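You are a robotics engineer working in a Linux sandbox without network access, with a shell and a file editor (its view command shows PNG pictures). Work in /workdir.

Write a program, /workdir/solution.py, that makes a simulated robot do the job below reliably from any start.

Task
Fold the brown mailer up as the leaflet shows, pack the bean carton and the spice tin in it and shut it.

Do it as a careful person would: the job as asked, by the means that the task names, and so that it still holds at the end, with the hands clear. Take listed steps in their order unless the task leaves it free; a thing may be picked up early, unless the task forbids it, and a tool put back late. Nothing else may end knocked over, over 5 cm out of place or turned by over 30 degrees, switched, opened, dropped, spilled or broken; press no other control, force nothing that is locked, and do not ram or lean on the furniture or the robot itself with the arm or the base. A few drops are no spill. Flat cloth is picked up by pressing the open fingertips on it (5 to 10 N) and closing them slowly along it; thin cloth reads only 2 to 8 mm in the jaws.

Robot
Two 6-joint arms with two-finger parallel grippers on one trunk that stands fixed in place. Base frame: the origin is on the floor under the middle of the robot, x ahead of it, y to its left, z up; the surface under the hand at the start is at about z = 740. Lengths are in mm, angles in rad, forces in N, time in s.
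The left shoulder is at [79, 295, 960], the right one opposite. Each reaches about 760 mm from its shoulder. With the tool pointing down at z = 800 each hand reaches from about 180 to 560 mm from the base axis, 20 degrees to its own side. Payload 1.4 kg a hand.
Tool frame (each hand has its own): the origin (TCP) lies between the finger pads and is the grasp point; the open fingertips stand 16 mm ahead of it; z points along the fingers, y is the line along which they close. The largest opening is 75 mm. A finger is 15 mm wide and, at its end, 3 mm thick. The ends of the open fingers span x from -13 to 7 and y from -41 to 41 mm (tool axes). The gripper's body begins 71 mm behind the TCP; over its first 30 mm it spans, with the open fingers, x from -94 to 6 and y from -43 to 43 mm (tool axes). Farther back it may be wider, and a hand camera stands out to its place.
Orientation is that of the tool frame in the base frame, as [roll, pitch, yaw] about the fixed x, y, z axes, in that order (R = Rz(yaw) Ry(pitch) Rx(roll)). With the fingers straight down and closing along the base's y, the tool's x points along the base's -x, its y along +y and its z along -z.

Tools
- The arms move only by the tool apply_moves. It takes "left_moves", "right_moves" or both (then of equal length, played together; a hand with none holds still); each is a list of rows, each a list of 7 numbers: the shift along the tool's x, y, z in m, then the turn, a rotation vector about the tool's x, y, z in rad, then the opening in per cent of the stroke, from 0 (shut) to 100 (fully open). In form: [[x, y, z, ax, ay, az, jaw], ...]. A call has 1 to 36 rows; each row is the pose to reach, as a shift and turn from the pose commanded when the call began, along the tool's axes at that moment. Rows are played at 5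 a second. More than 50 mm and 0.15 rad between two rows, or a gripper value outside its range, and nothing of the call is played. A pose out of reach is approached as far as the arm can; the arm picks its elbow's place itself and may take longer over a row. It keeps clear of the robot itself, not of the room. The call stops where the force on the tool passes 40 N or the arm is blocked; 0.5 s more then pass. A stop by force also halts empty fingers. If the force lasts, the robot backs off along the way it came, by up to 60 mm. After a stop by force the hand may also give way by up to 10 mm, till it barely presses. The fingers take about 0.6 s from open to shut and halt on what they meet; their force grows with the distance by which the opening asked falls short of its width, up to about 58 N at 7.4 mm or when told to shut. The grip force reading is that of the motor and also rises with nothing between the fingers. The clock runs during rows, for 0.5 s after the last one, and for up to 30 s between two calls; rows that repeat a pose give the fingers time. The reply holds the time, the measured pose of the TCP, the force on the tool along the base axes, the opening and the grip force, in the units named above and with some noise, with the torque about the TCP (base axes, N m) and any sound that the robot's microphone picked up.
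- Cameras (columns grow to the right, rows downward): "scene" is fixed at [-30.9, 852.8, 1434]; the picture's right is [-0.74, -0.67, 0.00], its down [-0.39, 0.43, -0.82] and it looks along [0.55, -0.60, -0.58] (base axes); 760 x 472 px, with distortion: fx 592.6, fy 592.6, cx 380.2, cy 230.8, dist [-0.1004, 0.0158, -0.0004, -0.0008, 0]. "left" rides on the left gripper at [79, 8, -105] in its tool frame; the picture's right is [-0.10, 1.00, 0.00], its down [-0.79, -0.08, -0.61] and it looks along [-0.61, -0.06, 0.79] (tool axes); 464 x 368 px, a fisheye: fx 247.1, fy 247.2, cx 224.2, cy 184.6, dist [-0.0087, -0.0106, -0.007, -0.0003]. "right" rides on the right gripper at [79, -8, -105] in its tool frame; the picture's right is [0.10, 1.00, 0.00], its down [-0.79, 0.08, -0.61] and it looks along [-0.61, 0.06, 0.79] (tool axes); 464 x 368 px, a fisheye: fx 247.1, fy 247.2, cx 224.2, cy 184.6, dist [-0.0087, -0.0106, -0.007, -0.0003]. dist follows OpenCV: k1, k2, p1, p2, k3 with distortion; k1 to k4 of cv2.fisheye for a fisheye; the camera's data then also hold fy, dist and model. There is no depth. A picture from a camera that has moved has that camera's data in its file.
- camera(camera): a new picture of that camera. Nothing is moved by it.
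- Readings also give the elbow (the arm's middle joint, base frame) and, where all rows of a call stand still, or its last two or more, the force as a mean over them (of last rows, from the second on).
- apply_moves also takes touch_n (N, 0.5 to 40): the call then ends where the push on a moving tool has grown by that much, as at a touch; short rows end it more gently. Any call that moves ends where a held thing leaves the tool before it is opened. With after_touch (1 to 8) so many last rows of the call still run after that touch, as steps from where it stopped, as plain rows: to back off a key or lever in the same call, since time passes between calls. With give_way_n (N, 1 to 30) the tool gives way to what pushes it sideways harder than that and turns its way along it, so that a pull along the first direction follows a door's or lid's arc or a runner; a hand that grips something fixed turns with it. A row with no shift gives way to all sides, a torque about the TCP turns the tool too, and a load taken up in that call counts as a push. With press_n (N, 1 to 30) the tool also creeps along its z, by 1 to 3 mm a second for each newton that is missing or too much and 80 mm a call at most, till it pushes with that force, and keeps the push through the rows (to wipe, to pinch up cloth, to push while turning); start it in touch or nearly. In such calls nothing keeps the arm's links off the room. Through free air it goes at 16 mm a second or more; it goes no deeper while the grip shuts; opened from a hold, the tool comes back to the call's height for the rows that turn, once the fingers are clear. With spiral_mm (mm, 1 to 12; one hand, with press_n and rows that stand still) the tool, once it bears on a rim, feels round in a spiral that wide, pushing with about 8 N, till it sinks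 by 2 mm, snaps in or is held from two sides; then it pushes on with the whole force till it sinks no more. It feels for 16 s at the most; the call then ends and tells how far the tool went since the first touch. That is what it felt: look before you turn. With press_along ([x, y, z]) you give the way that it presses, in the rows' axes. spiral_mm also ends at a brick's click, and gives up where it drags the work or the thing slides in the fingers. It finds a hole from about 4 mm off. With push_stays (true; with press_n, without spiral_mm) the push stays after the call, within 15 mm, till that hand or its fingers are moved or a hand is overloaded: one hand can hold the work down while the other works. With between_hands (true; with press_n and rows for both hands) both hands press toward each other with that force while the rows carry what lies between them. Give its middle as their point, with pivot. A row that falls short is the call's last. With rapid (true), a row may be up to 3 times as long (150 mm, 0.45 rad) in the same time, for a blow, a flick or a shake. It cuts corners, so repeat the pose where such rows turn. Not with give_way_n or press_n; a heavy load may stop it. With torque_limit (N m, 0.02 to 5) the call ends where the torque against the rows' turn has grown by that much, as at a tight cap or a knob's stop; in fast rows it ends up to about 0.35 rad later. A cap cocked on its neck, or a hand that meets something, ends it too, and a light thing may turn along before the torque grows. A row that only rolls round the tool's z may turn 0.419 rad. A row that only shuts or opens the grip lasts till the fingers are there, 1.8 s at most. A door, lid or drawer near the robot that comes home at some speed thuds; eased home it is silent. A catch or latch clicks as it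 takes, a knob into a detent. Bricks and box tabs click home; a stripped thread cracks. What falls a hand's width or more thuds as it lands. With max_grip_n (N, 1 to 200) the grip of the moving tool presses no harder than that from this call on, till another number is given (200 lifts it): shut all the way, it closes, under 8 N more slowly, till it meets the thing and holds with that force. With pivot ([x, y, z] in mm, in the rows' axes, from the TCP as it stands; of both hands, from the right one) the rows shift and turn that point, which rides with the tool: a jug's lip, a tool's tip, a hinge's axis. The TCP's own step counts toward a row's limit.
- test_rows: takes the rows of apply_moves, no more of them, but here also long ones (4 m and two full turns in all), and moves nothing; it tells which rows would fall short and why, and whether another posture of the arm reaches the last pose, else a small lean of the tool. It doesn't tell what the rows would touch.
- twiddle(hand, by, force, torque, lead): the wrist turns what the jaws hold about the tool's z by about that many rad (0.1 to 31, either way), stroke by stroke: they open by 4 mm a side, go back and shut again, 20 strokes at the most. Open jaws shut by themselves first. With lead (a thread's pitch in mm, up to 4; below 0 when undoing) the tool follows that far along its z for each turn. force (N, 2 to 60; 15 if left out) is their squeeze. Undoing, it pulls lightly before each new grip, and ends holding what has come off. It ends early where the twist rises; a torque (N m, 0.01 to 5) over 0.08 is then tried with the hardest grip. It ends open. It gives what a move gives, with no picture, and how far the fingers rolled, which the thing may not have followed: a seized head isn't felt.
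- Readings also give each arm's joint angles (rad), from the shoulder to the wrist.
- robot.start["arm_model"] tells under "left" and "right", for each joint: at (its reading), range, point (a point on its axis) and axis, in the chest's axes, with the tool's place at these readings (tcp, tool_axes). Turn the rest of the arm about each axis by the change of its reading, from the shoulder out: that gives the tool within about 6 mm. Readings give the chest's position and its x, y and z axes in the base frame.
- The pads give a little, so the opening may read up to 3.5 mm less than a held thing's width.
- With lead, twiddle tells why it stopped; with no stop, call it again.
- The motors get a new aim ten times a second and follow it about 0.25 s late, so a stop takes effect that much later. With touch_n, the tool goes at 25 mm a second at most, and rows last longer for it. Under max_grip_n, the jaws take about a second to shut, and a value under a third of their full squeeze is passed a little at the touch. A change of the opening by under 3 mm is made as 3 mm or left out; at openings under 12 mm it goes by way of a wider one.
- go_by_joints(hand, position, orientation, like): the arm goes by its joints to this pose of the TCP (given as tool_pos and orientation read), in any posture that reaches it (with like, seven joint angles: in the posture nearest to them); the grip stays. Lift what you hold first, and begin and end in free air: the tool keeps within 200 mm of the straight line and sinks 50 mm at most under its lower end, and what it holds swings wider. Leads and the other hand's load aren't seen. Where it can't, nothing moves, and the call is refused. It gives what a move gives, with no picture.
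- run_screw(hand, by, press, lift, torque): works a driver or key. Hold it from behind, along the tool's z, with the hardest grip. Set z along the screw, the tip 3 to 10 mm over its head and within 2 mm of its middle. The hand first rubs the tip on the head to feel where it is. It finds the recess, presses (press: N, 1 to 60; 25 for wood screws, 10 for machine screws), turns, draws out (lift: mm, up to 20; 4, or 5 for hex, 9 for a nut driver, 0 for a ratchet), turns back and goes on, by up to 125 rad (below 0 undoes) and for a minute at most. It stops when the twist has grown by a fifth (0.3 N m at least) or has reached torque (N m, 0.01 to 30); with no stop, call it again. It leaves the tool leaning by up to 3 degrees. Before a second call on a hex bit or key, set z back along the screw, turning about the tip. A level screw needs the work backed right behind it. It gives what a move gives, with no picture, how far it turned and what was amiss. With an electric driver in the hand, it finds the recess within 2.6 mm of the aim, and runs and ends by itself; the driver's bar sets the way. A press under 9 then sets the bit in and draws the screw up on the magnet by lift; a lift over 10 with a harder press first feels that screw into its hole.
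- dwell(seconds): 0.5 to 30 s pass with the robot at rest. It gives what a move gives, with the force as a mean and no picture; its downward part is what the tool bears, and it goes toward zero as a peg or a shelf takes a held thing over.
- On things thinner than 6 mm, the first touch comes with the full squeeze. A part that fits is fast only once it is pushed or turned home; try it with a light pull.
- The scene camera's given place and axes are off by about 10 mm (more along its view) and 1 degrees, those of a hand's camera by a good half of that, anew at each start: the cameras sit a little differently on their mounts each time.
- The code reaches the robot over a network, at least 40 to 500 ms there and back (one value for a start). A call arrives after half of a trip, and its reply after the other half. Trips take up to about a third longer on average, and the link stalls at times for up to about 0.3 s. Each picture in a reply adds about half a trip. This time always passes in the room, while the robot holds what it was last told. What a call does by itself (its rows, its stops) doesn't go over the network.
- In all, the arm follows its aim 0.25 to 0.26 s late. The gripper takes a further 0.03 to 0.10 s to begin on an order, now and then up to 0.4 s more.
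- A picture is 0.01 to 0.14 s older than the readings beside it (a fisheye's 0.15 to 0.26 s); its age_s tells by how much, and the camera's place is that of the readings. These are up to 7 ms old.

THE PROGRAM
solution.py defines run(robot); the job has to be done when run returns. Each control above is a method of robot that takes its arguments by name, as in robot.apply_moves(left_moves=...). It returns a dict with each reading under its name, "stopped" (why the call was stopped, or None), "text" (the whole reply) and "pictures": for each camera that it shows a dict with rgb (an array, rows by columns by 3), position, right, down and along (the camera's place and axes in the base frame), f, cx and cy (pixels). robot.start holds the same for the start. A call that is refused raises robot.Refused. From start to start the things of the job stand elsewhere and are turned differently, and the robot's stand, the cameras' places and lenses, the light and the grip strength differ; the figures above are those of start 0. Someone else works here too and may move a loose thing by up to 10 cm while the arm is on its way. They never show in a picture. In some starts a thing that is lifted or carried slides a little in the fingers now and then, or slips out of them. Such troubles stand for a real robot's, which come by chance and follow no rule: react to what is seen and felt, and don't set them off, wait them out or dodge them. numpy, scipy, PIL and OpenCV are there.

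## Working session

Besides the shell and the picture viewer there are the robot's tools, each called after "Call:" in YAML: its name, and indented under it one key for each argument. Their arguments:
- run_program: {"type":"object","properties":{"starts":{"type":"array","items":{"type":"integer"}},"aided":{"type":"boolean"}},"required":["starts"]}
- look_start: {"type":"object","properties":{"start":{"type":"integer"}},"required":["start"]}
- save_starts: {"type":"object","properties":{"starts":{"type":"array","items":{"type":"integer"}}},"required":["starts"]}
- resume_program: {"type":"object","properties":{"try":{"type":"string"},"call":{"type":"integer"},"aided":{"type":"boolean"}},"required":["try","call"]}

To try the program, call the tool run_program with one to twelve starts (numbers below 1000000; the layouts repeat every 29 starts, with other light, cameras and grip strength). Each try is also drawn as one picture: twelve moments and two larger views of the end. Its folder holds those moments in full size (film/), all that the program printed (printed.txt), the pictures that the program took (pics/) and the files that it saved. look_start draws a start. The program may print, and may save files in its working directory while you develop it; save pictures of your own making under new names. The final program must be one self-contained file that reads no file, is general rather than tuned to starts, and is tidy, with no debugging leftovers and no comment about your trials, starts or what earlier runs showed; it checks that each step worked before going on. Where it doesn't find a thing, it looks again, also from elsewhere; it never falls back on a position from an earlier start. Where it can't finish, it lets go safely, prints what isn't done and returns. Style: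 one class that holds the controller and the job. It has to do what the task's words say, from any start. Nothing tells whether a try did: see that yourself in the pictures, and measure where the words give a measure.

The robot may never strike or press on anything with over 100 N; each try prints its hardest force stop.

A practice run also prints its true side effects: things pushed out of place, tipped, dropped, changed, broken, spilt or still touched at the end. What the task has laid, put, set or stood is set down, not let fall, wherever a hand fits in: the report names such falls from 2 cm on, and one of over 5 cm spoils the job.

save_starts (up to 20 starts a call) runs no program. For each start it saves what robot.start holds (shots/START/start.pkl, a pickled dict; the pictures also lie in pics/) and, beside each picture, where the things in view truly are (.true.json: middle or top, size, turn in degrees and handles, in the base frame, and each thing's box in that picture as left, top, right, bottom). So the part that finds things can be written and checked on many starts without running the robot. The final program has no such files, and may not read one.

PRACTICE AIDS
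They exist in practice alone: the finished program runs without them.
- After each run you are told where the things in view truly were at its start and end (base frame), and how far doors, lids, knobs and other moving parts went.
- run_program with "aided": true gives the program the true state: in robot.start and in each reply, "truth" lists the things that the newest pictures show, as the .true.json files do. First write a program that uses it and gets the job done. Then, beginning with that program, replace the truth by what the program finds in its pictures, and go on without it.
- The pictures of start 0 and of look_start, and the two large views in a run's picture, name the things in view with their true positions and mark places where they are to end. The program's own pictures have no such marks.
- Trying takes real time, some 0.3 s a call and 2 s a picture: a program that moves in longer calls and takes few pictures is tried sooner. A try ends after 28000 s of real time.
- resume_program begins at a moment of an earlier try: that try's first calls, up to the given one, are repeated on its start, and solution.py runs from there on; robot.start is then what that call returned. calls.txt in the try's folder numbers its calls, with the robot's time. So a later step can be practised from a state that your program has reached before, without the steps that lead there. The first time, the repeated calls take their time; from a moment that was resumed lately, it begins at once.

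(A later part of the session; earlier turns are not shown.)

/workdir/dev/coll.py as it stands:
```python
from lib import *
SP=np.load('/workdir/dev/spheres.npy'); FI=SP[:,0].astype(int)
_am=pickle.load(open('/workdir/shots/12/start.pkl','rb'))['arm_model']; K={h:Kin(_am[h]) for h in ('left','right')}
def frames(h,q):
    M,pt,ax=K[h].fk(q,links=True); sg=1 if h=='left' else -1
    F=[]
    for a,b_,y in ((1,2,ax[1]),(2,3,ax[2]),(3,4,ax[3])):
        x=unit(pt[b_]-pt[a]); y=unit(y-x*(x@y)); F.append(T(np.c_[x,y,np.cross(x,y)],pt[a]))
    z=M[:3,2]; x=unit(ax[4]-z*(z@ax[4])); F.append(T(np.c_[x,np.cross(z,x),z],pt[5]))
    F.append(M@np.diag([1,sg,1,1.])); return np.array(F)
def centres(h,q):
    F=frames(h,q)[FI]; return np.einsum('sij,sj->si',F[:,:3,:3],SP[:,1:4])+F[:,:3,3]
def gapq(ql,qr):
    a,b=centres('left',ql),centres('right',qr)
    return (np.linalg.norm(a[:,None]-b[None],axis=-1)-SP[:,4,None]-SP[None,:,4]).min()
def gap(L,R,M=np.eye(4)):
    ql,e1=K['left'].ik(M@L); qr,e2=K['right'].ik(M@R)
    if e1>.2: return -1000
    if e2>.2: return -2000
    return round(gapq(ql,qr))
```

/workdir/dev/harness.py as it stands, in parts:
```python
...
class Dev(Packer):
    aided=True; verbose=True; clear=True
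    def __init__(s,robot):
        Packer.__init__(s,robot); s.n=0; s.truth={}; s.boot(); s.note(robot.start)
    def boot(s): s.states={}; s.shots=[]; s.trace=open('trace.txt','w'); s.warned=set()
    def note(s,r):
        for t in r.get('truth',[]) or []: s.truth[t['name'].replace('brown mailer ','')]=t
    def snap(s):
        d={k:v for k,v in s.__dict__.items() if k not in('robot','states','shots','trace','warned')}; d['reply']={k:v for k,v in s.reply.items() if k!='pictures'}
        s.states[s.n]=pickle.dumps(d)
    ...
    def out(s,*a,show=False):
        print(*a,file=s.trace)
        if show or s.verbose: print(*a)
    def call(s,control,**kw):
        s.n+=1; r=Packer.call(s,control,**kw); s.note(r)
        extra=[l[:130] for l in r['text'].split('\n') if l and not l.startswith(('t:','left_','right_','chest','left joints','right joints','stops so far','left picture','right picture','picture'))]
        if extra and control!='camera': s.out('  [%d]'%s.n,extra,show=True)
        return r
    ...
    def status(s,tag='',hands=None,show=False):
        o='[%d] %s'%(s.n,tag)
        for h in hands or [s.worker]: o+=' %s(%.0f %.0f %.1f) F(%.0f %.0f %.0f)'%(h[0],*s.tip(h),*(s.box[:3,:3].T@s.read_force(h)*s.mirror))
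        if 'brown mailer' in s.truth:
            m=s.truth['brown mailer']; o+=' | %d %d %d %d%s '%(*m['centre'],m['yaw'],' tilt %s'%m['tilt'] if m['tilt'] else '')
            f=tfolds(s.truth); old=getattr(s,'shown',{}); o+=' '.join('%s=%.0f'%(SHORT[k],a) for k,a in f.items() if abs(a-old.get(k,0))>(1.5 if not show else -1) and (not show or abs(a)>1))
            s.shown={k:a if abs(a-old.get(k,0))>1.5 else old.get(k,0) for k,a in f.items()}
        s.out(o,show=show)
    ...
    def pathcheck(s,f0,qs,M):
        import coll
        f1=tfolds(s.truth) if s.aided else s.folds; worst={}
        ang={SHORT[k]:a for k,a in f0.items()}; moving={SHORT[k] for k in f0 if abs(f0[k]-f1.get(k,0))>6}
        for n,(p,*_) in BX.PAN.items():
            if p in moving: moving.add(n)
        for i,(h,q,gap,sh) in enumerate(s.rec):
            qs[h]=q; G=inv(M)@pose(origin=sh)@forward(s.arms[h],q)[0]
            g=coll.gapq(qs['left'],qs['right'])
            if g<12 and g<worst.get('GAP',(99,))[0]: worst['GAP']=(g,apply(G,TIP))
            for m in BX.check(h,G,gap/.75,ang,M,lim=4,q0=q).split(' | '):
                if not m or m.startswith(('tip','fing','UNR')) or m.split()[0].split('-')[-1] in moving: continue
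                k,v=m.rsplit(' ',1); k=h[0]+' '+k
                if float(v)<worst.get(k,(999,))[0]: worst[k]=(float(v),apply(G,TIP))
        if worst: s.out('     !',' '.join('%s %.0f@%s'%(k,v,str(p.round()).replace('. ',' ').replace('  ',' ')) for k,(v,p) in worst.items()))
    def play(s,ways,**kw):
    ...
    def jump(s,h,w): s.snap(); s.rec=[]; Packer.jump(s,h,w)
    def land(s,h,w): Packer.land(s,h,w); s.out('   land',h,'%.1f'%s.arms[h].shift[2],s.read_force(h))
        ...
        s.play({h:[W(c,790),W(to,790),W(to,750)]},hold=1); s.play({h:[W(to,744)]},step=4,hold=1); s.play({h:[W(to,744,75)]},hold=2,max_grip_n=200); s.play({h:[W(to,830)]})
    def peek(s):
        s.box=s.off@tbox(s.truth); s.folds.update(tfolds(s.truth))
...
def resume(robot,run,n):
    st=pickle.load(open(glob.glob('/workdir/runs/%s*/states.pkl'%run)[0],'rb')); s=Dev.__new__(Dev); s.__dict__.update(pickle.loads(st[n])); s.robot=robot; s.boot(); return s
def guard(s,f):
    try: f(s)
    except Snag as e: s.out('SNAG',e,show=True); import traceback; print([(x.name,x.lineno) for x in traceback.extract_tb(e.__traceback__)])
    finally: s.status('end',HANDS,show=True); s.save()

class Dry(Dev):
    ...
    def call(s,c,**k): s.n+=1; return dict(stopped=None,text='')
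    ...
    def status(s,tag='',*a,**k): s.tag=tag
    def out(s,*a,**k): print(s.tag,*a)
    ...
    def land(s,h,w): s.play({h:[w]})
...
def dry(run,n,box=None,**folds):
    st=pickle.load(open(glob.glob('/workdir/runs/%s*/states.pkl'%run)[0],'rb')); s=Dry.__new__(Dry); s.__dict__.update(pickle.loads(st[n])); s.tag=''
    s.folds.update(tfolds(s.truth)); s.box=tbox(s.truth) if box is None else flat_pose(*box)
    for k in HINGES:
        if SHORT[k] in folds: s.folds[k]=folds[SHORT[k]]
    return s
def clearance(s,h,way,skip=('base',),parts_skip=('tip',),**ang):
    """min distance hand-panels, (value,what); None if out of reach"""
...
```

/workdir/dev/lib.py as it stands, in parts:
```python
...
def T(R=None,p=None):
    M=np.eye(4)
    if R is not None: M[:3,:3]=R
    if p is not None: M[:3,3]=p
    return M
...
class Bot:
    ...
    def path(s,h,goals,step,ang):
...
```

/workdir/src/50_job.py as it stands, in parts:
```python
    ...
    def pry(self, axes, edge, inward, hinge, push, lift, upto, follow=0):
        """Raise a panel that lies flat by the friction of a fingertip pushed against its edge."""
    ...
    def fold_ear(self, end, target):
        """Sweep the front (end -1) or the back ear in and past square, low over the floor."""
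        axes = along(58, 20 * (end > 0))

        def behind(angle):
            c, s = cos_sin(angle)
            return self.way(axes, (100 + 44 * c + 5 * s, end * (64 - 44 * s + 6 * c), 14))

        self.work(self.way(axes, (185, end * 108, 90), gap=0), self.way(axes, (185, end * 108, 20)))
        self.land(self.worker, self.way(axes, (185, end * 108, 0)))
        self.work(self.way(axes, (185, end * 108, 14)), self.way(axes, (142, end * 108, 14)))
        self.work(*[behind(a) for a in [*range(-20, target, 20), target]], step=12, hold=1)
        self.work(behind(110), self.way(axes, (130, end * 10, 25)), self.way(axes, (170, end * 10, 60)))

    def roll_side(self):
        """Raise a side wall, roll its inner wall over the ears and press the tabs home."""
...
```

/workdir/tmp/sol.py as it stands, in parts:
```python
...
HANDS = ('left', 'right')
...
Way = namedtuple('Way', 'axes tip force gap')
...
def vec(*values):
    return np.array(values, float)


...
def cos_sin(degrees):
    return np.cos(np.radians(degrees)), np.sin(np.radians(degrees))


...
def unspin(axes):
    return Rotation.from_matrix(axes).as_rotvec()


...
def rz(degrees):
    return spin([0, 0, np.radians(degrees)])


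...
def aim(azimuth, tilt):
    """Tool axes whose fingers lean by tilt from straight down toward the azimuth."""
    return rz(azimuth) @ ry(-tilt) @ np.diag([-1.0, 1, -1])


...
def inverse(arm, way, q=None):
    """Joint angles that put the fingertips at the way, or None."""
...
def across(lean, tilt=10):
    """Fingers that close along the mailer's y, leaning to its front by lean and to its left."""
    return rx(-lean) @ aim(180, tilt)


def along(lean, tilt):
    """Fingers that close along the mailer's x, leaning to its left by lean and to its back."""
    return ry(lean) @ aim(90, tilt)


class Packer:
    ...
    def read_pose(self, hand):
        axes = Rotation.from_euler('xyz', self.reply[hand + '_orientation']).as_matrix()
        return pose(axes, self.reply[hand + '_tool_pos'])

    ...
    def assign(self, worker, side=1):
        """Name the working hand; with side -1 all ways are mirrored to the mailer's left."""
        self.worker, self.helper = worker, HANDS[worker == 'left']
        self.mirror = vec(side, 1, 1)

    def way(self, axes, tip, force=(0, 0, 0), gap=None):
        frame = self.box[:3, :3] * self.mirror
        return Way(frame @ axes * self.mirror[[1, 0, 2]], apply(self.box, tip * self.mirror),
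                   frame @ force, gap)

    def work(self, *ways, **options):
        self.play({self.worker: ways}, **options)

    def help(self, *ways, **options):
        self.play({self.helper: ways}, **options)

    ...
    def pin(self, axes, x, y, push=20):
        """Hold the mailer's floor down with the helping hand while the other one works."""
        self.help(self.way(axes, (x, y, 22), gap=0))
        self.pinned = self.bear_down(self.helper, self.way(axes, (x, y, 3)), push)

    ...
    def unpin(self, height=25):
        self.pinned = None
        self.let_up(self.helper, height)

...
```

Call:
resume_program:
  try: "088_start12"
  call: 204
  aided: true

```text
start 12: the program ran to its end; ended at 482 s after 72 calls; force stops 0; side effects: none; picture: runs/089_start12/film.png
truly, at the start (base frame, mm): brown mailer middle [376.0, -12.0, 741.0], turned -94.0 degrees; bean carton middle [499.0, 350.0, 751.0], turned -21.0 degrees; brown mailer inside top [380.0, -13.0, 743.0], turned -94.0 degrees; spice tin middle [559.0, -252.0, 749.0], turned -167.0 degrees; brown mailer right inner wall middle [361.0, -223.0, 741.0], turned to 0.0 degrees (shut 90.0, open 0.0); brown mailer right wall top middle [364.0, -187.0, 741.0], turned to 0.0 degrees (shut 90.0, open 0.0); brown mailer right outer wall middle [367.0, -149.0, 741.0], turned to 0.0 degrees (shut 90.0, open 0.0); brown mailer right front ear middle [273.0, -133.0, 741.0], turned to -0.0 degrees (shut 90.0, open 0.0); brown mailer left inner wall middle [391.0, 199.0, 741.0], turned to 0.0 degrees (shut 90.0, open 0.0); brown mailer right back ear middle [461.0, -146.0, 741.0], turned to 0.0 degrees (shut 90.0, open 0.0); brown mailer left wall top middle [388.0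, 162.0, 741.0], turned to 0.0 degrees (shut 90.0, open 0.0); brown mailer left front ear middle [291.0, 122.0, 741.0], turned to -0.0 degrees (shut 90.0, open 0.0)
truly, at the end (base frame, mm): brown mailer middle [423.0, -3.0, 741.0], turned -90.0 degrees; bean carton middle [499.0, 350.0, 751.0], turned -21.0 degrees; brown mailer inside top [427.0, -3.0, 743.0], turned -90.0 degrees; spice tin middle [498.0, -482.0, 749.0], turned -167.0 degrees; brown mailer right front ear middle [380.0, -107.0, 779.0], turned to 80.3 degrees (shut 90.0, open 0.0); brown mailer left inner wall middle [422.0, 209.0, 742.0], turned to -0.0 degrees (shut 90.0, open 0.0); brown mailer left wall top middle [422.0, 172.0, 742.0], turned to -0.0 degrees (shut 90.0, open 0.0); brown mailer right back ear middle [474.0, -109.0, 783.0], turned to 77.5 degrees (shut 90.0, open 0.0); brown mailer left lid wing middle [530.0, 115.0, 861.0], turned to 0.0 degrees (shut 90.0, open 0.0); brown mailer right outer wall middle [423.0, -140.0, 742.0], turned to 0.0 degrees (shut 90.0, open 0.0); brown mailer left outer wall middle [422.0, 135.0, 742.0], turned to 0.3 degrees (shut 90.0, open 0.0); brown mailer right wall top middle [423.0, -178.0, 742.0], turned to -0.1 degrees (shut 90.0, open 0.0); brown mailer left front ear middle [380.0, 103.0, 779.0], turned to 78.7 degrees (shut 90.0, open 0.0); brown mailer right lid wing middle [531.0, -120.0, 861.0], turned to 0.0 degrees (shut 90.0, open 0.0); brown mailer left back ear middle [474.0, 104.0, 783.0], turned to 76.2 degrees (shut 90.0, open 0.0); brown mailer right inner wall middle [423.0, -214.0, 742.0], turned to -0.0 degrees (shut 90.0, open 0.0)
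truly, parts that move: brown mailer right inner wall turns from 90 (shut) to 0 (open) degrees: 0 at the start, 0 to 0 on the way, -0 at the end; brown mailer right wall top turns from 90 (shut) to 0 (open) degrees: 0 at the start, -0.1 to 0 on the way, -0.1 at the end; brown mailer right outer wall turns from 90 (shut) to 0 (open) degrees: 0 at the start, 0 to 0 on the way, 0 at the end; brown mailer right front ear turns from 90 (shut) to 0 (open) degrees: -0 at the start, -17.8 to 147.6 on the way, 80.3 at the end; brown mailer left inner wall turns from 90 (shut) to 0 (open) degrees: 0 at the start, 0 to 0 on the way, -0 at the end; brown mailer right back ear turns from 90 (shut) to 0 (open) degrees: 0 at the start, -27.3 to 142.4 on the way, 77.5 at the end; brown mailer left wall top turns from 90 (shut) to 0 (open) degrees: 0 at the start, 0 to 0 on the way, -0 at the end; brown mailer left front ear turns from 90 (shut) to 0 (open) degrees: -0 at the start, -17.8 to 144.2 on the way, 78.7 at the end
2 -2) | 422 -3 741 -90 
[226] fold_ear:585 r(63 -40 11.9) F(1 3 -3) | 422 -3 741 -90 fearR=148 front=77
     ! r body-wingR 2@[ 82 -28 14.]
[227] fold_ear:586 r(170 -7 59.3) F(1 1 -2) | 422 -3 741 -90 fearR=80
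[228] job:14 r(200 11 66.9) F(1 2 -1) | 422 -3 741 -90 
[229] fold_ear:582 r(184 105 17.5) F(0 -1 1) | 422 -3 741 -90 
   land right 4.1 [-4. -1.  5.]
[236] fold_ear:584 r(142 103 11.7) F(1 3 -2) | 422 -3 741 -90 
[237] fold_ear:585 r(65 31 5.4) F(1 -5 0) | 422 -3 741 -90 bearR=142 back=79
     ! r body-wingR -1@[62 35 14.]
[238] fold_ear:586 r(169 7 59.1) F(0 2 -2) | 422 -3 741 -90 bearR=78
[239] unpin:439 l(-41 -11 22.4) F(1 1 -2) | 422 -3 741 -90 
[240] job:16 l(-152 -43 138.5) F(0 2 -0) | 422 -3 741 -90 
[241] job:16 r(221 4 119.2) F(-0 0 -2) | 422 -3 741 -90 
[244] job:11 r(-44 -26 110.7) F(-1 -2 -0) | 422 -3 741 -90 
[245] pin:429 r(-45 -16 19.3) F(-1 -1 1) | 422 -3 741 -90 
   land right 2.7 [-7. -4. 14.]
[250] pin:430 r(-45 -15 0.1) F(-1 -1 19) | 422 -3 741 -90 
     ! r body-fearR 4@[ 43 -16  2.]
[251] pin:430 r(-45 -15 0.1) F(-0 -1 22) | 422 -3 741 -90 
     ! r body-fearR 4@[ 43 -16  2.]
[252] fold_ear:582 l(185 -109 21.0) F(-2 -2 1) | 422 -3 741 -90 
     ! r body-fearR 4@[ 43 -16  2.]
   land left 4.1 [-0.  3.  5.]
[260] fold_ear:584 l(141 -115 16.2) F(1 1 -2) | 422 -3 741 -90 
     ! r body-fearR 4@[ 43 -16  2.]
[261] fold_ear:585 l(65 -40 13.2) F(1 2 -2) | 422 -3 741 -90 fearL=144
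     ! r body-fearR 4@[ 43 -16  2.] l body-wingL 3@[-83 -27 14.]
[262] fold_ear:586 l(171 -7 59.1) F(0 -0 -2) | 422 -3 741 -90 fearL=79
     ! r body-fearR 4@[ 43 -16  2.]
[263] job:14 l(201 13 67.9) F(1 2 -1) | 422 -3 741 -90 
     ! r body-fearR 4@[ 43 -16  2.]
[264] fold_ear:582 l(186 105 20.1) F(0 -4 2) | 422 -3 741 -90 
     ! r body-fearR 4@[ 43 -16  2.]
   land left 5.4 [-5.  2.  6.]
[271] fold_ear:584 l(143 105 12.5) F(0 1 -1) | 423 -3 741 -90 
     ! r body-fearR 4@[ 43 -17  2.]
[272] fold_ear:585 l(62 34 10.3) F(1 -4 2) | 423 -3 741 -90 bearL=140 back=48
     ! r body-fearR 4@[ 43 -17  2.]
[273] fold_ear:586 l(171 13 59.7) F(-0 0 -2) | 423 -3 741 -90 bearL=76 back=64
     ! r body-fearR 4@[ 43 -17  2.]
[274] unpin:439 r(-42 -12 22.7) F(1 1 -2) | 423 -3 741 -90 
     ! r body-fearR 4@[ 43 -17  2.]
[275] job:16 r(-150 -42 139.2) F(1 3 1) | 423 -3 741 -90 
[276] job:16 l(221 1 120.7) F(-1 0 -2) | 423 -3 741 -90 
[276] end l(221 -0 120.7) F(-1 0 -2) r(-150 -45 139.1) F(1 2 -0) | 423 -3 741 -90 fearR=80 bearR=78 fearL=79 front=77 bearL=76 back=64 lid=10
```

```bash
cd /workdir; cat > tmp/d.py <<'E'
import sys; sys.path.insert(0,'/workdir/dev')
from harness import *
import coll,itertools
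s=dry('088',204,box=(425,0,-90),back=83,lid=7,front=80,fearR=-8,fearL=-8); s.assign('right'); s.clear=False
def behind(axes,a,r,z,end=1):
    c,s_=cos_sin(a); return s.way(axes,(100+r*c+5*s_,end*(64-r*s_+6*c),z))
for top in (150,130):
  res=[]
  for az,tl,roll in itertools.product((130,145,160,175),(45,52,58,64),range(-130,-40,15)):
    axes=aim(az,tl)@rz(-roll)
    cs=[]
    for a in (top,100,40,-20):
        c,q=clearance(s,'right',behind(axes,a,42,12),skip=('base','bearR'),parts_skip=('tip',)); cs.append((c,a))
        if c[0]<0: break
    res.append((min(cs),az,tl,roll))
  print(top)
  for r in sorted(res)[::-1][:6]: print('  ',r)
for lean,tilt in ((58,20),(58,28),(62,24),(64,28)):
    print(lean,tilt,[clearance(s,'right',behind(along(lean,tilt),a,42,12),skip=('base','bearR'))[0] for a in (150,130,100,40,-20)])
print(unspin(aim(160,58).T@along(58,20))*57.3)
E
cd tmp && python d.py
```

```text
150
   (((12, 'fing-outerR'), 40), 130, 45, -100)
   (((10, 'fing-outerR'), 40), 145, 52, -100)
   (((10, 'body-fearR'), 100), 130, 52, -100)
   (((9, 'fing-outerR'), 40), 145, 45, -115)
   (((9, 'body-fearR'), 100), 130, 45, -115)
   (((6, 'cam-front'), 150), 130, 52, -85)
130
   (((14, 'fing-outerR'), 40), 130, 45, -85)
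   (((12, 'fing-outerR'), 40), 145, 45, -100)
   (((12, 'fing-outerR'), 40), 130, 45, -100)
   (((11, 'body-wingR'), 130), 145, 52, -85)
   (((10, 'fing-outerR'), 40), 160, 52, -100)
   (((10, 'fing-outerR'), 40), 145, 52, -100)
58 20 [(-5, 'cam-fearR'), (3, 'cam-fearR'), (10, 'fing-outerR'), (10, 'fing-outerR'), (16, 'body-innerR')]
58 28 [(-14, 'cam-fearR'), (-5, 'cam-fearR'), (10, 'fing-outerR'), (10, 'fing-outerR'), (13, 'body-innerR')]
62 24 [(-13, 'cam-fearR'), (-4, 'cam-fearR'), (8, 'body-innerR'), (8, 'body-innerR'), (8, 'body-innerR')]
64 28 [(-16, 'cam-fearR'), (-9, 'cam-fearR'), (4, 'body-innerR'), (4, 'body-innerR'), (4, 'body-innerR')]
[ 1. -4. 80.]
```

```bash
cd /workdir; cat > tmp/d.py <<'E'
import sys; sys.path.insert(0,'/workdir/dev')
from harness import *
import coll,itertools
s=dry('088',204,box=(425,0,-90),back=85,lid=7,front=80,fearR=-8,fearL=-8,bearR=-20); s.assign('right'); s.clear=False
qp=inverse(s.arms['left'],s.way(along(-10,27),(-42,-8,3)))
def behind(axes,a,r,z,end=1):
    c,s_=cos_sin(a); return s.way(axes,(100+r*c+5*s_,end*(64-r*s_+6*c),z))
for end,other in ((1,dict(fearR=-8)),(1,dict(fearR=80)),(-1,dict(bearR=-20)),(-1,dict(bearR=78))):
  res=[]
  for az,tl,roll in itertools.product((120,135,150,165,180,195),(35,42,50,58),range(55,130,15)):
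    axes=aim(az,tl)@rz(roll)
    cs=[]
    for a in (150,100,40,-30):
        c,q=clearance(s,'right',behind(axes,a,43,15,end),skip=('base','outerR','bearR' if end>0 else 'fearR'),parts_skip=('tip',),**other); cs.append((c,a))
        if c[0]<5: break
    res.append((min(cs),az,tl,roll))
  print(end,other)
  for r in sorted(res)[::-1][:5]: print('  ',r)
E
cd tmp && python d.py
```

```text
1 {'fearR': -8}
   (((17, 'fing-topR'), 40), 135, 50, 100)
   (((17, 'fing-topR'), 40), 135, 42, 115)
   (((8, 'body-innerR'), 100), 150, 58, 100)
   (((8, 'body-innerR'), 100), 135, 58, 100)
   (((7, 'body-fearR'), 100), 120, 42, 100)
1 {'fearR': 80}
   (((8, 'body-innerR'), 100), 150, 58, 100)
   (((6, 'body-innerR'), 100), 150, 50, 115)
   (((3, 'body-wingR'), 150), 150, 50, 100)
   (((2, 'fing-fearR'), 150), 135, 58, 85)
   (((2, 'body-wingR'), 150), 150, 58, 85)
-1 {'bearR': -20}
   (((16, 'fing-front'), 150), 165, 58, 85)
   (((15, 'fing-front'), 150), 165, 58, 70)
   (((14, 'fing-front'), 150), 165, 50, 100)
   (((13, 'fing-wingR'), 100), 150, 35, 55)
   (((12, 'fing-front'), 150), 165, 42, 115)
-1 {'bearR': 78}
   (((11, 'fing-front'), 150), 150, 42, 70)
   (((11, 'fing-bearR'), 100), 165, 58, 85)
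   (((10, 'fing-bearR'), 150), 165, 58, 70)
   (((10, 'fing-bearR'), 100), 150, 35, 55)
   (((9, 'fing-wingR'), 100), 165, 50, 70)
```

```bash
cd /workdir; python - <<'E'
s=open('src/50_job.py').read()
s=s.replace("axes = along(58, 20 * (end > 0))","axes = aim(135, 47) @ rz(106) if end > 0 else aim(160, 52) @ rz(76)")
s=s.replace("""        self.work(self.way(axes, (185, end * 108, 90), gap=0), self.way(axes, (185, end * 108, 20)))
        self.land(self.worker, self.way(axes, (185, end * 108, 0)))
        self.work(self.way(axes, (185, end * 108, 14)), self.way(axes, (142, end * 108, 14)))
""","""        self.work(self.way(axes, (205, end * 108, 70), gap=0), self.way(axes, (205, end * 108, 20)))
        self.land(self.worker, self.way(axes, (205, end * 108, 0)))
        self.work(self.way(axes, (205, end * 110, 15)), self.way(axes, (140, end * 110, 15)))
""").replace("6 * c), 14))","6 * c), 15))").replace("self.way(axes, (170, end * 10, 60)))","self.way(axes, (205, end * 10, 70)))")
open('src/50_job.py','w').write(s)
s=open('dev/harness.py').read()
s=s.replace("aided=True; verbose=True","aided=True; verbose=False")
s=s.replace("""        if worst: s.out(""","""        worst={k:v for k,v in worst.items() if (k,round(v[0])) not in getattr(s,'said',())}; s.said=getattr(s,'said',set())|{(k,round(v[0])) for k,v in worst.items()}
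        if worst: s.out(""")
s=s.replace("    def peek(s):","    def away(s,h): s.jump(h,Way(aim(20 if h=='right' else -20,0),vec(320,300 if h=='left' else -300,880),np.zeros(3),None))\n    def peek(s):")
open('dev/harness.py','w').write(s)
E
cat > solution.py <<'E'
import sys; sys.path.insert(0,'/workdir/dev')
from harness import *
def job(s):
    s.peek(); P=along(-10,27)
    s.work(s.way(across(0,15),(120,-70,140))); s.away('right')
    def hold(hand,side):
        s.assign(hand,side)
        s.jump(s.worker,s.way(along(45,10),(230,0,120)))
        s.jump(s.helper,s.way(P,(-150,-40,140))); s.help(s.way(P,(-42,-25,110)))
        s.pin(P,-42,-8,20); s.peek()
    def free():
        s.unpin(20); s.help(s.way(P,(-42,-25,110)),s.way(P,(-150,-40,140))); s.peek()
    for hand,side in (('right',1),('left',-1)):
        hold(hand,side)
        s.fold_ear(1,155)
        s.fold_ear(-1,155)
        if side>0: free()
    s.status('ears',show=True)
    for hand,side in (('left',-1),('right',1)):
        if side>0: hold(hand,side)
        for i in range(3):
            s.pry(along(0,25),(242,-8),(-1,0),(103.3,0),7,1.8,40); s.peek(); f=s.folds
            if 142*np.sin(np.radians(f['outer',side]))+74*np.sin(np.radians(f['ridge',side]))+67*np.sin(np.radians(f['inner',side]))>7: break
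        s.roll_side(); s.work(s.way(along(0,25),(230,-8,130)))
        free(); s.status('rolled',show=True)
def run(robot): guard(resume(robot,'088',204),job)
E
```

```text
(no output)
```

Call:
resume_program:
  try: "088_start12"
  call: 204
  aided: true

```text
start 12: the program ran to its end; ended at 599 s after 118 calls; force stops 0; side effects: sampler is still touched; sampler right side is still touched; sampler right inner is still touched; picture: runs/090_start12/film.png
truly, at the start (base frame, mm): brown mailer middle [376.0, -12.0, 741.0], turned -94.0 degrees; bean carton middle [499.0, 350.0, 751.0], turned -21.0 degrees; brown mailer inside top [380.0, -13.0, 743.0], turned -94.0 degrees; spice tin middle [559.0, -252.0, 749.0], turned -167.0 degrees; brown mailer right inner wall middle [361.0, -223.0, 741.0], turned to 0.0 degrees (shut 90.0, open 0.0); brown mailer right wall top middle [364.0, -187.0, 741.0], turned to 0.0 degrees (shut 90.0, open 0.0); brown mailer right outer wall middle [367.0, -149.0, 741.0], turned to 0.0 degrees (shut 90.0, open 0.0); brown mailer right front ear middle [273.0, -133.0, 741.0], turned to -0.0 degrees (shut 90.0, open 0.0); brown mailer left inner wall middle [391.0, 199.0, 741.0], turned to 0.0 degrees (shut 90.0, open 0.0); brown mailer right back ear middle [461.0, -146.0, 741.0], turned to 0.0 degrees (shut 90.0, open 0.0); brown mailer left wall top middle [388.0, 162.0, 741.0], turned to 0.0 degrees (shut 90.0, open 0.0); brown mailer left front ear middle [291.0, 122.0, 741.0], turned to -0.0 degrees (shut 90.0, open 0.0)
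truly, at the end (base frame, mm): brown mailer middle [438.0, -6.0, 741.0], turned -99.0 degrees; bean carton middle [508.0, 351.0, 751.0], turned -21.0 degrees; brown mailer inside top [442.0, -6.0, 743.0], turned -99.0 degrees; spice tin middle [498.0, -482.0, 749.0], turned -167.0 degrees; brown mailer right inner wall middle [425.0, -93.0, 782.0], turned to 112.9 degrees (shut 90.0, open 0.0); brown mailer right outer wall middle [422.0, -108.0, 776.0], turned to 89.5 degrees (shut 90.0, open 0.0); brown mailer right front ear middle [383.0, -99.0, 779.0], turned to 89.4 degrees (shut 90.0, open 0.0); brown mailer right wall top middle [423.0, -106.0, 812.0], turned to 48.5 degrees (shut 90.0, open 0.0); brown mailer right back ear middle [461.0, -111.0, 778.0], turned to 89.5 degrees (shut 90.0, open 0.0); brown mailer left front ear middle [415.0, 104.0, 779.0], turned to 79.6 degrees (shut 90.0, open 0.0); brown mailer front wall middle [372.0, 5.0, 775.0], turned to 79.7 degrees (shut 90.0, open 0.0); brown mailer left back ear middle [494.0, 93.0, 777.0], turned to 76.4 degrees (shut 90.0, open 0.0); brown mailer left outer wall middle [460.0, 129.0, 750.0], turned to 14.9 degrees (shut 90.0, open 0.0); brown mailer back wall middle [504.0, -16.0, 775.0], turned to 82.4 degrees (shut 90.0, open 0.0); brown mailer left inner wall middle [462.0, 142.0, 793.0], turned to 36.5 degrees (shut 90.0, open 0.0); brown mailer left wall top middle [465.0, 161.0, 763.0], turned to 74.7 degrees (shut 90.0, open 0.0)
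truly, parts that move: brown mailer right inner wall turns from 90 (shut) to 0 (open) degrees: 0 at the start, -0.8 to 112.9 on the way, 112.9 at the end; brown mailer right wall top turns from 90 (shut) to 0 (open) degrees: 0 at the start, -0.1 to 70.6 on the way, 48.5 at the end; brown mailer right outer wall turns from 90 (shut) to 0 (open) degrees: 0 at the start, 0 to 89.5 on the way, 89.5 at the end; brown mailer right front ear turns from 90 (shut) to 0 (open) degrees: -0 at the start, -5.4 to 146 on the way, 89.4 at the end; brown mailer left inner wall turns from 90 (shut) to 0 (open) degrees: 0 at the start, -1 to 65.9 on the way, 36.5 at the end; brown mailer right back ear turns from 90 (shut) to 0 (open) degrees: 0 at the start, -27.1 to 144.9 on the way, 89.5 at the end; brown mailer left wall top turns from 90 (shut) to 0 (open) degrees: 0 at the start, 0 to 140.6 on the way, 74.7 at the end; brown mailer left front ear turns from 90 (shut) to 0 (open) degrees: -0 at the start, -5.4 to 145.3 on the way, 79.6 at the end
[269] ears l(205 -9 70.0) F(-0 -1 -2) | 422 -3 741 -90 fearR=80 bearR=79 fearL=80 front=77 bearL=76 back=80 lid=10
[296] rolled l(224 -63 129.7) F(-1 2 -1) | 438 -5 741 -99 fearR=80 innerL=36 bearR=79 topL=75 fearL=80 outerL=15 front=79 bearL=76 back=86 lid=9
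  [322] ['stopped in row 4 (right hand): the held thing left the tool; the commanded pose is now the measured one']
SNAG stopped in row 4 (right hand): the held thing left the tool; the commanded pose is now the measured one
[('guard', 109), ('job', 24), ('roll_side', 611), ('work', 396), ('play', 74), ('play', 342), ('send', 367)]
[322] end l(-44 -11 2.9) F(-0 -1 19) r(89 -7 21.2) F(-2 1 1) | 438 -6 741 -99 innerR=113 topR=48 outerR=90 fearR=89 innerL=36 bearR=90 topL=75 fearL=80 outerL=15 front=80 bearL=76 back=82 lid=9
```

```bash
cd /workdir; sed 's/ | 42. -. 741 -90//' runs/090*/trace.txt | grep -v "pin:\|job:\|hold:\|free:" | cut -c1-150
```

```text
   land left 2.6 [-3.  2.  9.]
[217] fold_ear:582 r(205 104 18.2) F(0 -2 2) 
   land right 1.5 [-5. -3.  8.]
[224] fold_ear:584 r(139 109 12.7) F(-0 1 1) 
[225] fold_ear:585 r(64 38 10.8) F(2 -2 2) bearR=145 back=82
[226] fold_ear:586 r(207 15 70.2) F(-1 0 -2) bearR=79
[227] fold_ear:582 r(203 -116 19.6) F(0 1 1) 
   land right 2.6 [-0. -3.  6.]
[234] fold_ear:584 r(142 -117 14.2) F(0 -1 2) 
[235] fold_ear:585 r(63 -38 13.2) F(0 2 -2) fearR=146 front=78
[236] fold_ear:586 r(206 -6 69.2) F(-0 -0 -2) fearR=80
   land right 2.5 [-3. -1. 10.]
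[249] fold_ear:582 l(204 103 17.1) F(0 -1 1) 
   land left -5.8 [-5. -0. 11.]
[252] fold_ear:584 l(139 106 12.7) F(-0 2 -0) 
[253] fold_ear:585 l(64 38 11.5) F(1 -2 2) bearL=142 back=80
[254] fold_ear:586 l(205 13 70.1) F(0 -0 -2) bearL=76
[255] fold_ear:582 l(204 -113 19.1) F(0 0 1) 
   land left 4.3 [-3.  3.  7.]
[267] fold_ear:584 l(141 -117 12.9) F(-0 1 2) 
[268] fold_ear:585 l(62 -38 14.5) F(-0 2 -2) fearL=145
[269] fold_ear:586 l(205 -9 70.0) F(-0 -1 -2) fearL=80
[269] ears l(205 -9 70.0) F(-0 -1 -2) fearR=80 bearR=79 fearL=80 front=77 bearL=76 back=80 lid=10
[270] pry:476 l(248 -12 23.9) F(-0 -0 2) 
   land left 4.6 [-6.  0. 14.]
[275] pry:478 l(244 -11 -0.3) F(1 -2 6) 
[276] pry:480 l(241 -11 -0.6) F(6 -3 16) 
[277] pry:489 l(197 -11 88.8) F(2 0 -2) innerL=15 topL=33 outerL=19
[278] pry:491 l(251 -9 95.5) F(-1 2 -1) innerL=-1 topL=12 outerL=3
[279] roll_side:604 l(220 -14 3.2) F(1 1 -2) outerL=5
[280] roll_side:605 l(105 -11 112.4) F(1 2 -1) innerL=7 topL=26 fearL=85 outerL=75 front=76 bearL=86 back=78
[281] roll_side:606 l(54 -9 74.6) F(-0 -2 4) innerL=29 topL=66 fearL=90 outerL=86 bearL=89
[282] roll_side:607 l(93 -9 73.3) F(-1 3 1) innerL=26 topL=71 fearL=80 outerL=48 bearL=76
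[283] roll_side:608 l(104 -12 16.8) F(3 0 4) topL=141 fearL=97 outerL=-0 front=79 bearL=98 back=87
[284] roll_side:611 l(102 -12 19.3) F(-1 1 3) innerL=38 topL=129 front=76
     ! r body-fearR 4@[ 43 -16  2.]
[285] roll_side:611 l(102 -11 21.0) F(-0 -0 6) innerL=56 topL=113 fearL=92 bearL=92
[286] roll_side:613 l(99 18 16.7) F(-1 -2 1) | 433 -4 741 -96 innerL=63 fearL=94 front=81 bearL=94
[287] roll_side:614 l(98 21 19.3) F(-0 -4 2) | 434 -4 741 -96 innerL=66 topL=108 fearL=92 front=80 bearL=93 back=85
     ! r body-fearR 2@[ 45 -23  2.]
[288] roll_side:616 l(97 24 16.1) F(-1 -5 7) | 436 -4 741 -97 topL=110
[289] roll_side:616 l(95 25 13.7) F(0 -6 9) | 437 -4 741 -98 topL=113 fearL=95 front=83 bearL=95 back=89
     ! r body-fearR 3@[ 45 -25  2.]
[290] roll_side:616 l(96 25 12.0) F(2 -12 23) | 437 -4 741 -98 
     ! l body-front -1@[-101  -5  9.] l body-fearL -0@[-101  -5  9.]
[291] roll_side:616 l(95 28 12.2) F(3 -15 32) | 438 -5 741 -99 
     ! l body-fearL -1@[-101  -5  7.]
[292] roll_side:619 l(103 27 20.4) F(-1 1 -1) | 438 -5 741 -99 innerL=56 topL=115 outerL=3 front=79 back=86
[293] roll_side:620 l(98 -1 111.8) F(-0 0 -2) | 438 -5 741 -99 innerL=36 topL=75 fearL=80 outerL=15 bearL=76
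[296] rolled l(224 -63 129.7) F(-1 2 -1) | 438 -5 741 -99 fearR=80 innerL=36 bearR=79 topL=75 fearL=80 outerL=15 front=79 bearL=76 back=86 lid=9
   land left 2.7 [-5.  3. 12.]
     ! l body-fearL 3@[-44 -15  2.]
[307] pry:476 r(250 -13 23.2) F(0 -0 1) | 438 -6 741 -99 
   land right 2.8 [-5. -0. 15.]
[313] pry:478 r(243 -10 0.5) F(2 -1 1) | 438 -6 741 -99 
[314] pry:480 r(241 -11 -0.3) F(8 -2 10) | 438 -6 741 -99 
[315] pry:489 r(196 -9 89.9) F(3 1 -1) | 438 -6 741 -99 innerR=14 topR=31 outerR=21
[316] pry:491 r(252 -9 93.9) F(-1 2 -1) | 438 -6 741 -99 innerR=-1 topR=10
[317] roll_side:604 r(221 -14 2.7) F(1 0 2) | 438 -6 741 -99 outerR=6
[318] roll_side:605 r(106 -10 112.8) F(3 -2 2) | 438 -6 741 -99 innerR=7 topR=23 outerR=76 fearR=86 bearR=87 front=77 back=82
[319] roll_side:606 r(59 -7 75.0) F(2 -1 2) | 438 -6 741 -99 innerR=24 topR=70 outerR=83 fearR=88 bearR=88
[320] roll_side:607 r(87 -9 74.5) F(-3 2 1) | 438 -6 741 -99 
[321] roll_side:608 r(85 -7 20.8) F(1 -2 10) | 438 -6 741 -99 innerR=102 topR=50 outerR=89 fearR=89
  [322] ['stopped in row 4 (right hand): the held thing left the tool; the commanded pose is now the measured one']
[322] roll_side:611 r(89 -7 21.2) F(-2 1 1) | 438 -6 741 -99 innerR=113 front=80
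SNAG stopped in row 4 (right hand): the held thing left the tool; the commanded pose is now the measured one
[322] end l(-44 -11 2.9) F(-0 -1 19) r(89 -7 21.2) F(-2 1 1) | 438 -6 741 -99 innerR=113 topR=48 outerR=90 fearR=89 innerL=36 bearR=90 topL=75 fearL=8
```

```bash
cd /workdir; cat runs/071*/solution.py; cut -c1-150 runs/071*/printed.txt | grep -v '!'
cat > solution.py <<'E'
import sys; sys.path.insert(0,'/workdir/dev')
from harness import *
def job(s):
    print(s.reply['text'])
    for d in (0,0.02):
        R=s.read_pose('left')[:3,:3]
        r=s.call('apply_moves',left_moves=[[*(R.T@[0,0,d]),0,0,0,0]]*3); s.status('x',HANDS,show=True)
def run(robot): guard(resume(robot,'090',322),job)
E
```

```text
import sys; sys.path.insert(0,'/workdir/dev')
from ops import *
def run(robot):
    b=resume3(robot,'070',128); b.fix['left'][2,3]=2.2; b.fix['right'][2,3]=2.9
    def g(): print('      ',b.last['right_finger_gap'],b.last['right_grip_force'])
    b.do(work=[W(R90,[100,-8,20],jaw=0)],hold=4,max_grip_n=16); b.st('hold'); g()
    b.do(work=[W(R90,[100,-8,20],jaw=22)],hold=3); b.do(work=[W(R90,[100,-8,42],jaw=22)],step=8); b.st('up'); g()
    b.do(work=[W(R90,[100,-8,42],jaw=0)],hold=7); b.st('regrip'); g()
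    for z in (38,34,30,25,20,15):
        b.do(work=[W(R90,[100,-8,z],jaw=0)],step=2,hold=1); b.st('z %d'%z); g()
    b.pic('right')
    b.do(work=[W(R90,[100,-8,20],jaw=50)],hold=2,max_grip_n=200); b.do(work=[W(R90,[100,-8,110])]); b.st('free')
    b.pic('right')
    b.save()
[129] hold [97.7 -5.8 20.4] [-0.7 -0.1 -1.8] | 426 -24 741 -95.0  innerR=123 topR=57 outerR=90 fearR=90 fearL=-19 front=82
       8.4 24.5
[131] up [94.1 -5.4 40.9] [-2.2 -0.1 -2. ] | 426 -24 741 -95.0  innerR=114 topR=52 outerR=90 fearR=90 fearL=-19 front=82
       16.7 1.1
[132] regrip [96.4 -6.1 41.3] [-0.8  1.4  0.1] | 426 -24 741 -95.0  innerR=121 topR=58 outerR=90 fearR=90 fearL=-19 front=82
       8.7 10.7
[133] z 38 [97.5 -5.8 40. ] [-0.9  1.3  6.6] | 426 -24 741 -95.0  innerR=120 topR=59 outerR=90 fearR=90 fearL=-19 front=82
       8.7 10.5
[134] z 34 [98.  -6.  39.4] [ 0.8 -2.8  9.4] | 426 -24 741 -95.0  innerR=120 topR=60 outerR=90 fearR=90 fearL=-19 front=82
       8.7 10.6
[135] z 30 [98.  -5.7 37. ] [ 1.1 -3.6 15.4] | 426 -24 741 -95.0  innerR=119 topR=60 outerR=90 fearR=90 fearL=-19 front=82
       8.7 11.8
[136] z 25 [98.3 -4.7 31.9] [ 0.3 -3.6 15.3] | 426 -24 741 -95.0  innerR=119 topR=61 outerR=90 fearR=90 fearL=-19 front=82
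       9.1 11.9
[137] z 20 [98.2 -3.4 26.9] [ 0.5 -3.5 16.1] | 426 -24 741 -95.0  innerR=118 topR=61 outerR=90 fearR=90 fearL=-19 front=82
       9.1 11.9
[138] z 15 [98.2 -2.6 22.4] [ 1.6 -3.6 15.7] | 426 -24 741 -95.0  innerR=118 topR=62 outerR=90 fearR=90 fearL=-19 front=82
       9.1 11.6
[141] free [ 95.9  -4.4 108.8] [-0.1 -0.1 -2. ] | 426 -24 741 -95.0  innerR=72 topR=37 outerR=50 fearR=81 fearL=-19 front=82
```

Call:
resume_program:
  try: "090_start12"
  call: 322
  aided: true

```text
start 12: the program ran to its end; ended at 602 s after 2 calls; force stops 0; side effects: sampler right side is still touched; sampler right inner is still touched; picture: runs/091_start12/film.png
truly, at the start (base frame, mm): brown mailer middle [376.0, -12.0, 741.0], turned -94.0 degrees; bean carton middle [499.0, 350.0, 751.0], turned -21.0 degrees; brown mailer inside top [380.0, -13.0, 743.0], turned -94.0 degrees; spice tin middle [559.0, -252.0, 749.0], turned -167.0 degrees; brown mailer right inner wall middle [361.0, -223.0, 741.0], turned to 0.0 degrees (shut 90.0, open 0.0); brown mailer right wall top middle [364.0, -187.0, 741.0], turned to 0.0 degrees (shut 90.0, open 0.0); brown mailer right outer wall middle [367.0, -149.0, 741.0], turned to 0.0 degrees (shut 90.0, open 0.0); brown mailer right front ear middle [273.0, -133.0, 741.0], turned to -0.0 degrees (shut 90.0, open 0.0); brown mailer left inner wall middle [391.0, 199.0, 741.0], turned to 0.0 degrees (shut 90.0, open 0.0); brown mailer right back ear middle [461.0, -146.0, 741.0], turned to 0.0 degrees (shut 90.0, open 0.0); brown mailer left wall top middle [388.0, 162.0, 741.0], turned to 0.0 degrees (shut 90.0, open 0.0); brown mailer left front ear middle [291.0, 122.0, 741.0], turned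 to -0.0 degrees (shut 90.0, open 0.0)
truly, at the end (base frame, mm): brown mailer middle [439.0, -6.0, 741.0], turned -99.0 degrees; bean carton middle [508.0, 351.0, 751.0], turned -21.0 degrees; brown mailer inside top [442.0, -6.0, 743.0], turned -99.0 degrees; spice tin middle [498.0, -482.0, 749.0], turned -167.0 degrees; brown mailer right inner wall middle [425.0, -93.0, 782.0], turned to 111.7 degrees (shut 90.0, open 0.0); brown mailer right outer wall middle [423.0, -108.0, 776.0], turned to 89.6 degrees (shut 90.0, open 0.0); brown mailer right front ear middle [384.0, -99.0, 778.0], turned to 89.5 degrees (shut 90.0, open 0.0); brown mailer right wall top middle [423.0, -106.0, 812.0], turned to 51.3 degrees (shut 90.0, open 0.0); brown mailer right back ear middle [461.0, -111.0, 778.0], turned to 89.5 degrees (shut 90.0, open 0.0); brown mailer left front ear middle [415.0, 104.0, 778.0], turned to 79.6 degrees (shut 90.0, open 0.0); brown mailer front wall middle [372.0, 5.0, 775.0], turned to 80.7 degrees (shut 90.0, open 0.0); brown mailer left back ear middle [494.0, 93.0, 777.0], turned to 76.4 degrees (shut 90.0, open 0.0); brown mailer left outer wall middle [460.0, 129.0, 750.0], turned to 14.9 degrees (shut 90.0, open 0.0); brown mailer back wall middle [504.0, -16.0, 775.0], turned to 82.5 degrees (shut 90.0, open 0.0); brown mailer left inner wall middle [462.0, 142.0, 793.0], turned to 36.5 degrees (shut 90.0, open 0.0); brown mailer left wall top middle [465.0, 161.0, 763.0], turned to 74.7 degrees (shut 90.0, open 0.0)
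truly, parts that move: brown mailer right inner wall turns from 90 (shut) to 0 (open) degrees: 0 at the start, -0.8 to 112.9 on the way, 111.7 at the end; brown mailer right wall top turns from 90 (shut) to 0 (open) degrees: 0 at the start, -0.1 to 70.6 on the way, 51.3 at the end; brown mailer right outer wall turns from 90 (shut) to 0 (open) degrees: 0 at the start, 0 to 89.6 on the way, 89.6 at the end; brown mailer right front ear turns from 90 (shut) to 0 (open) degrees: -0 at the start, -5.4 to 146 on the way, 89.5 at the end; brown mailer left inner wall turns from 90 (shut) to 0 (open) degrees: 0 at the start, -1 to 65.9 on the way, 36.5 at the end; brown mailer right back ear turns from 90 (shut) to 0 (open) degrees: 0 at the start, -27.1 to 144.9 on the way, 89.5 at the end; brown mailer left wall top turns from 90 (shut) to 0 (open) degrees: 0 at the start, 0 to 140.6 on the way, 74.7 at the end; brown mailer left front ear turns from 90 (shut) to 0 (open) degrees: -0 at the start, -5.4 to 145.3 on the way, 79.6 at the end
t: 598.6
left_tool_pos: [432.9, 43.2, 760.7]
left_orientation: [-2.908, 0.445, 3.11]
left_wrist_force: [-2.1, 1.1, 8.6]
left_mean force: [-0.97, 0.34, 18.7]
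left_torque: [0.02, -0.02, 0.02]
left_finger_gap: 0.0
left_grip_force: 39.9
left_joint angles: [0.564, 0.689, 0.0, 1.876, 0.077, 1.583, 0.475]
left_elbow: [218.9, 199.9, 1164.0]
right_tool_pos: [413.7, -93.7, 778.3]
right_orientation: [3.105, 0.426, 2.99]
right_wrist_force: [-0.9, 0.3, 1.9]
right_mean force: [1.66, 2.02, 1.19]
right_torque: [0.01, -0.1, -0.05]
right_finger_gap: 25.1
right_grip_force: 12.3
right_joint angles: [0.562, 0.583, 0.0, 1.932, 0.274, 1.815, 0.661]
right_elbow: [200.1, -212.0, 1180.0]
left joints allow a turn about the tool's z of: [2.618, -1.571]
right joints allow a turn about the tool's z of: [1.396, -2.793]
chest position: [-0.2, 0.2, 960.0]
chest axes: [[1.0, 0.0, 0.0003], [0.0, 1.0, 0.0], [-0.0003, 0.0, 1.0]]
stopped in row 4 (right hand): the held thing left the tool; the commanded pose is now the measured one
  [323] ['stopped in row 3 (right hand): the held thing left the tool; the commanded pose is now the measured one']
[323] x l(-44 -11 3.3) F(-1 -2 7) r(90 -7 21.1) F(0 -1 1) | 439 -6 741 -99 innerR=112 topR=50 outerR=90 fearR=90 innerL=36 bearR=90 topL=75 fearL=80 outerL=15 front=80 bearL=76 back=82 lid=9
  [324] ['stopped in row 3 (right hand): the held thing left the tool; the commanded pose is now the measured one']
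[324] x l(-43 -9 21.1) F(-0 0 -2) r(90 -7 21.1) F(-0 0 -0) | 439 -6 741 -99 innerR=112 topR=51 outerR=90 fearR=90 innerL=36 bearR=90 topL=75 fearL=80 outerL=15 front=81 bearL=76 back=82 lid=9
[324] end l(-43 -9 21.1) F(-0 0 -2) r(90 -7 21.1) F(-0 0 -0) | 439 -6 741 -99 innerR=112 topR=51 outerR=90 fearR=90 innerL=36 bearR=90 topL=75 fearL=80 outerL=15 front=81 bearL=76 back=82 lid=9
```

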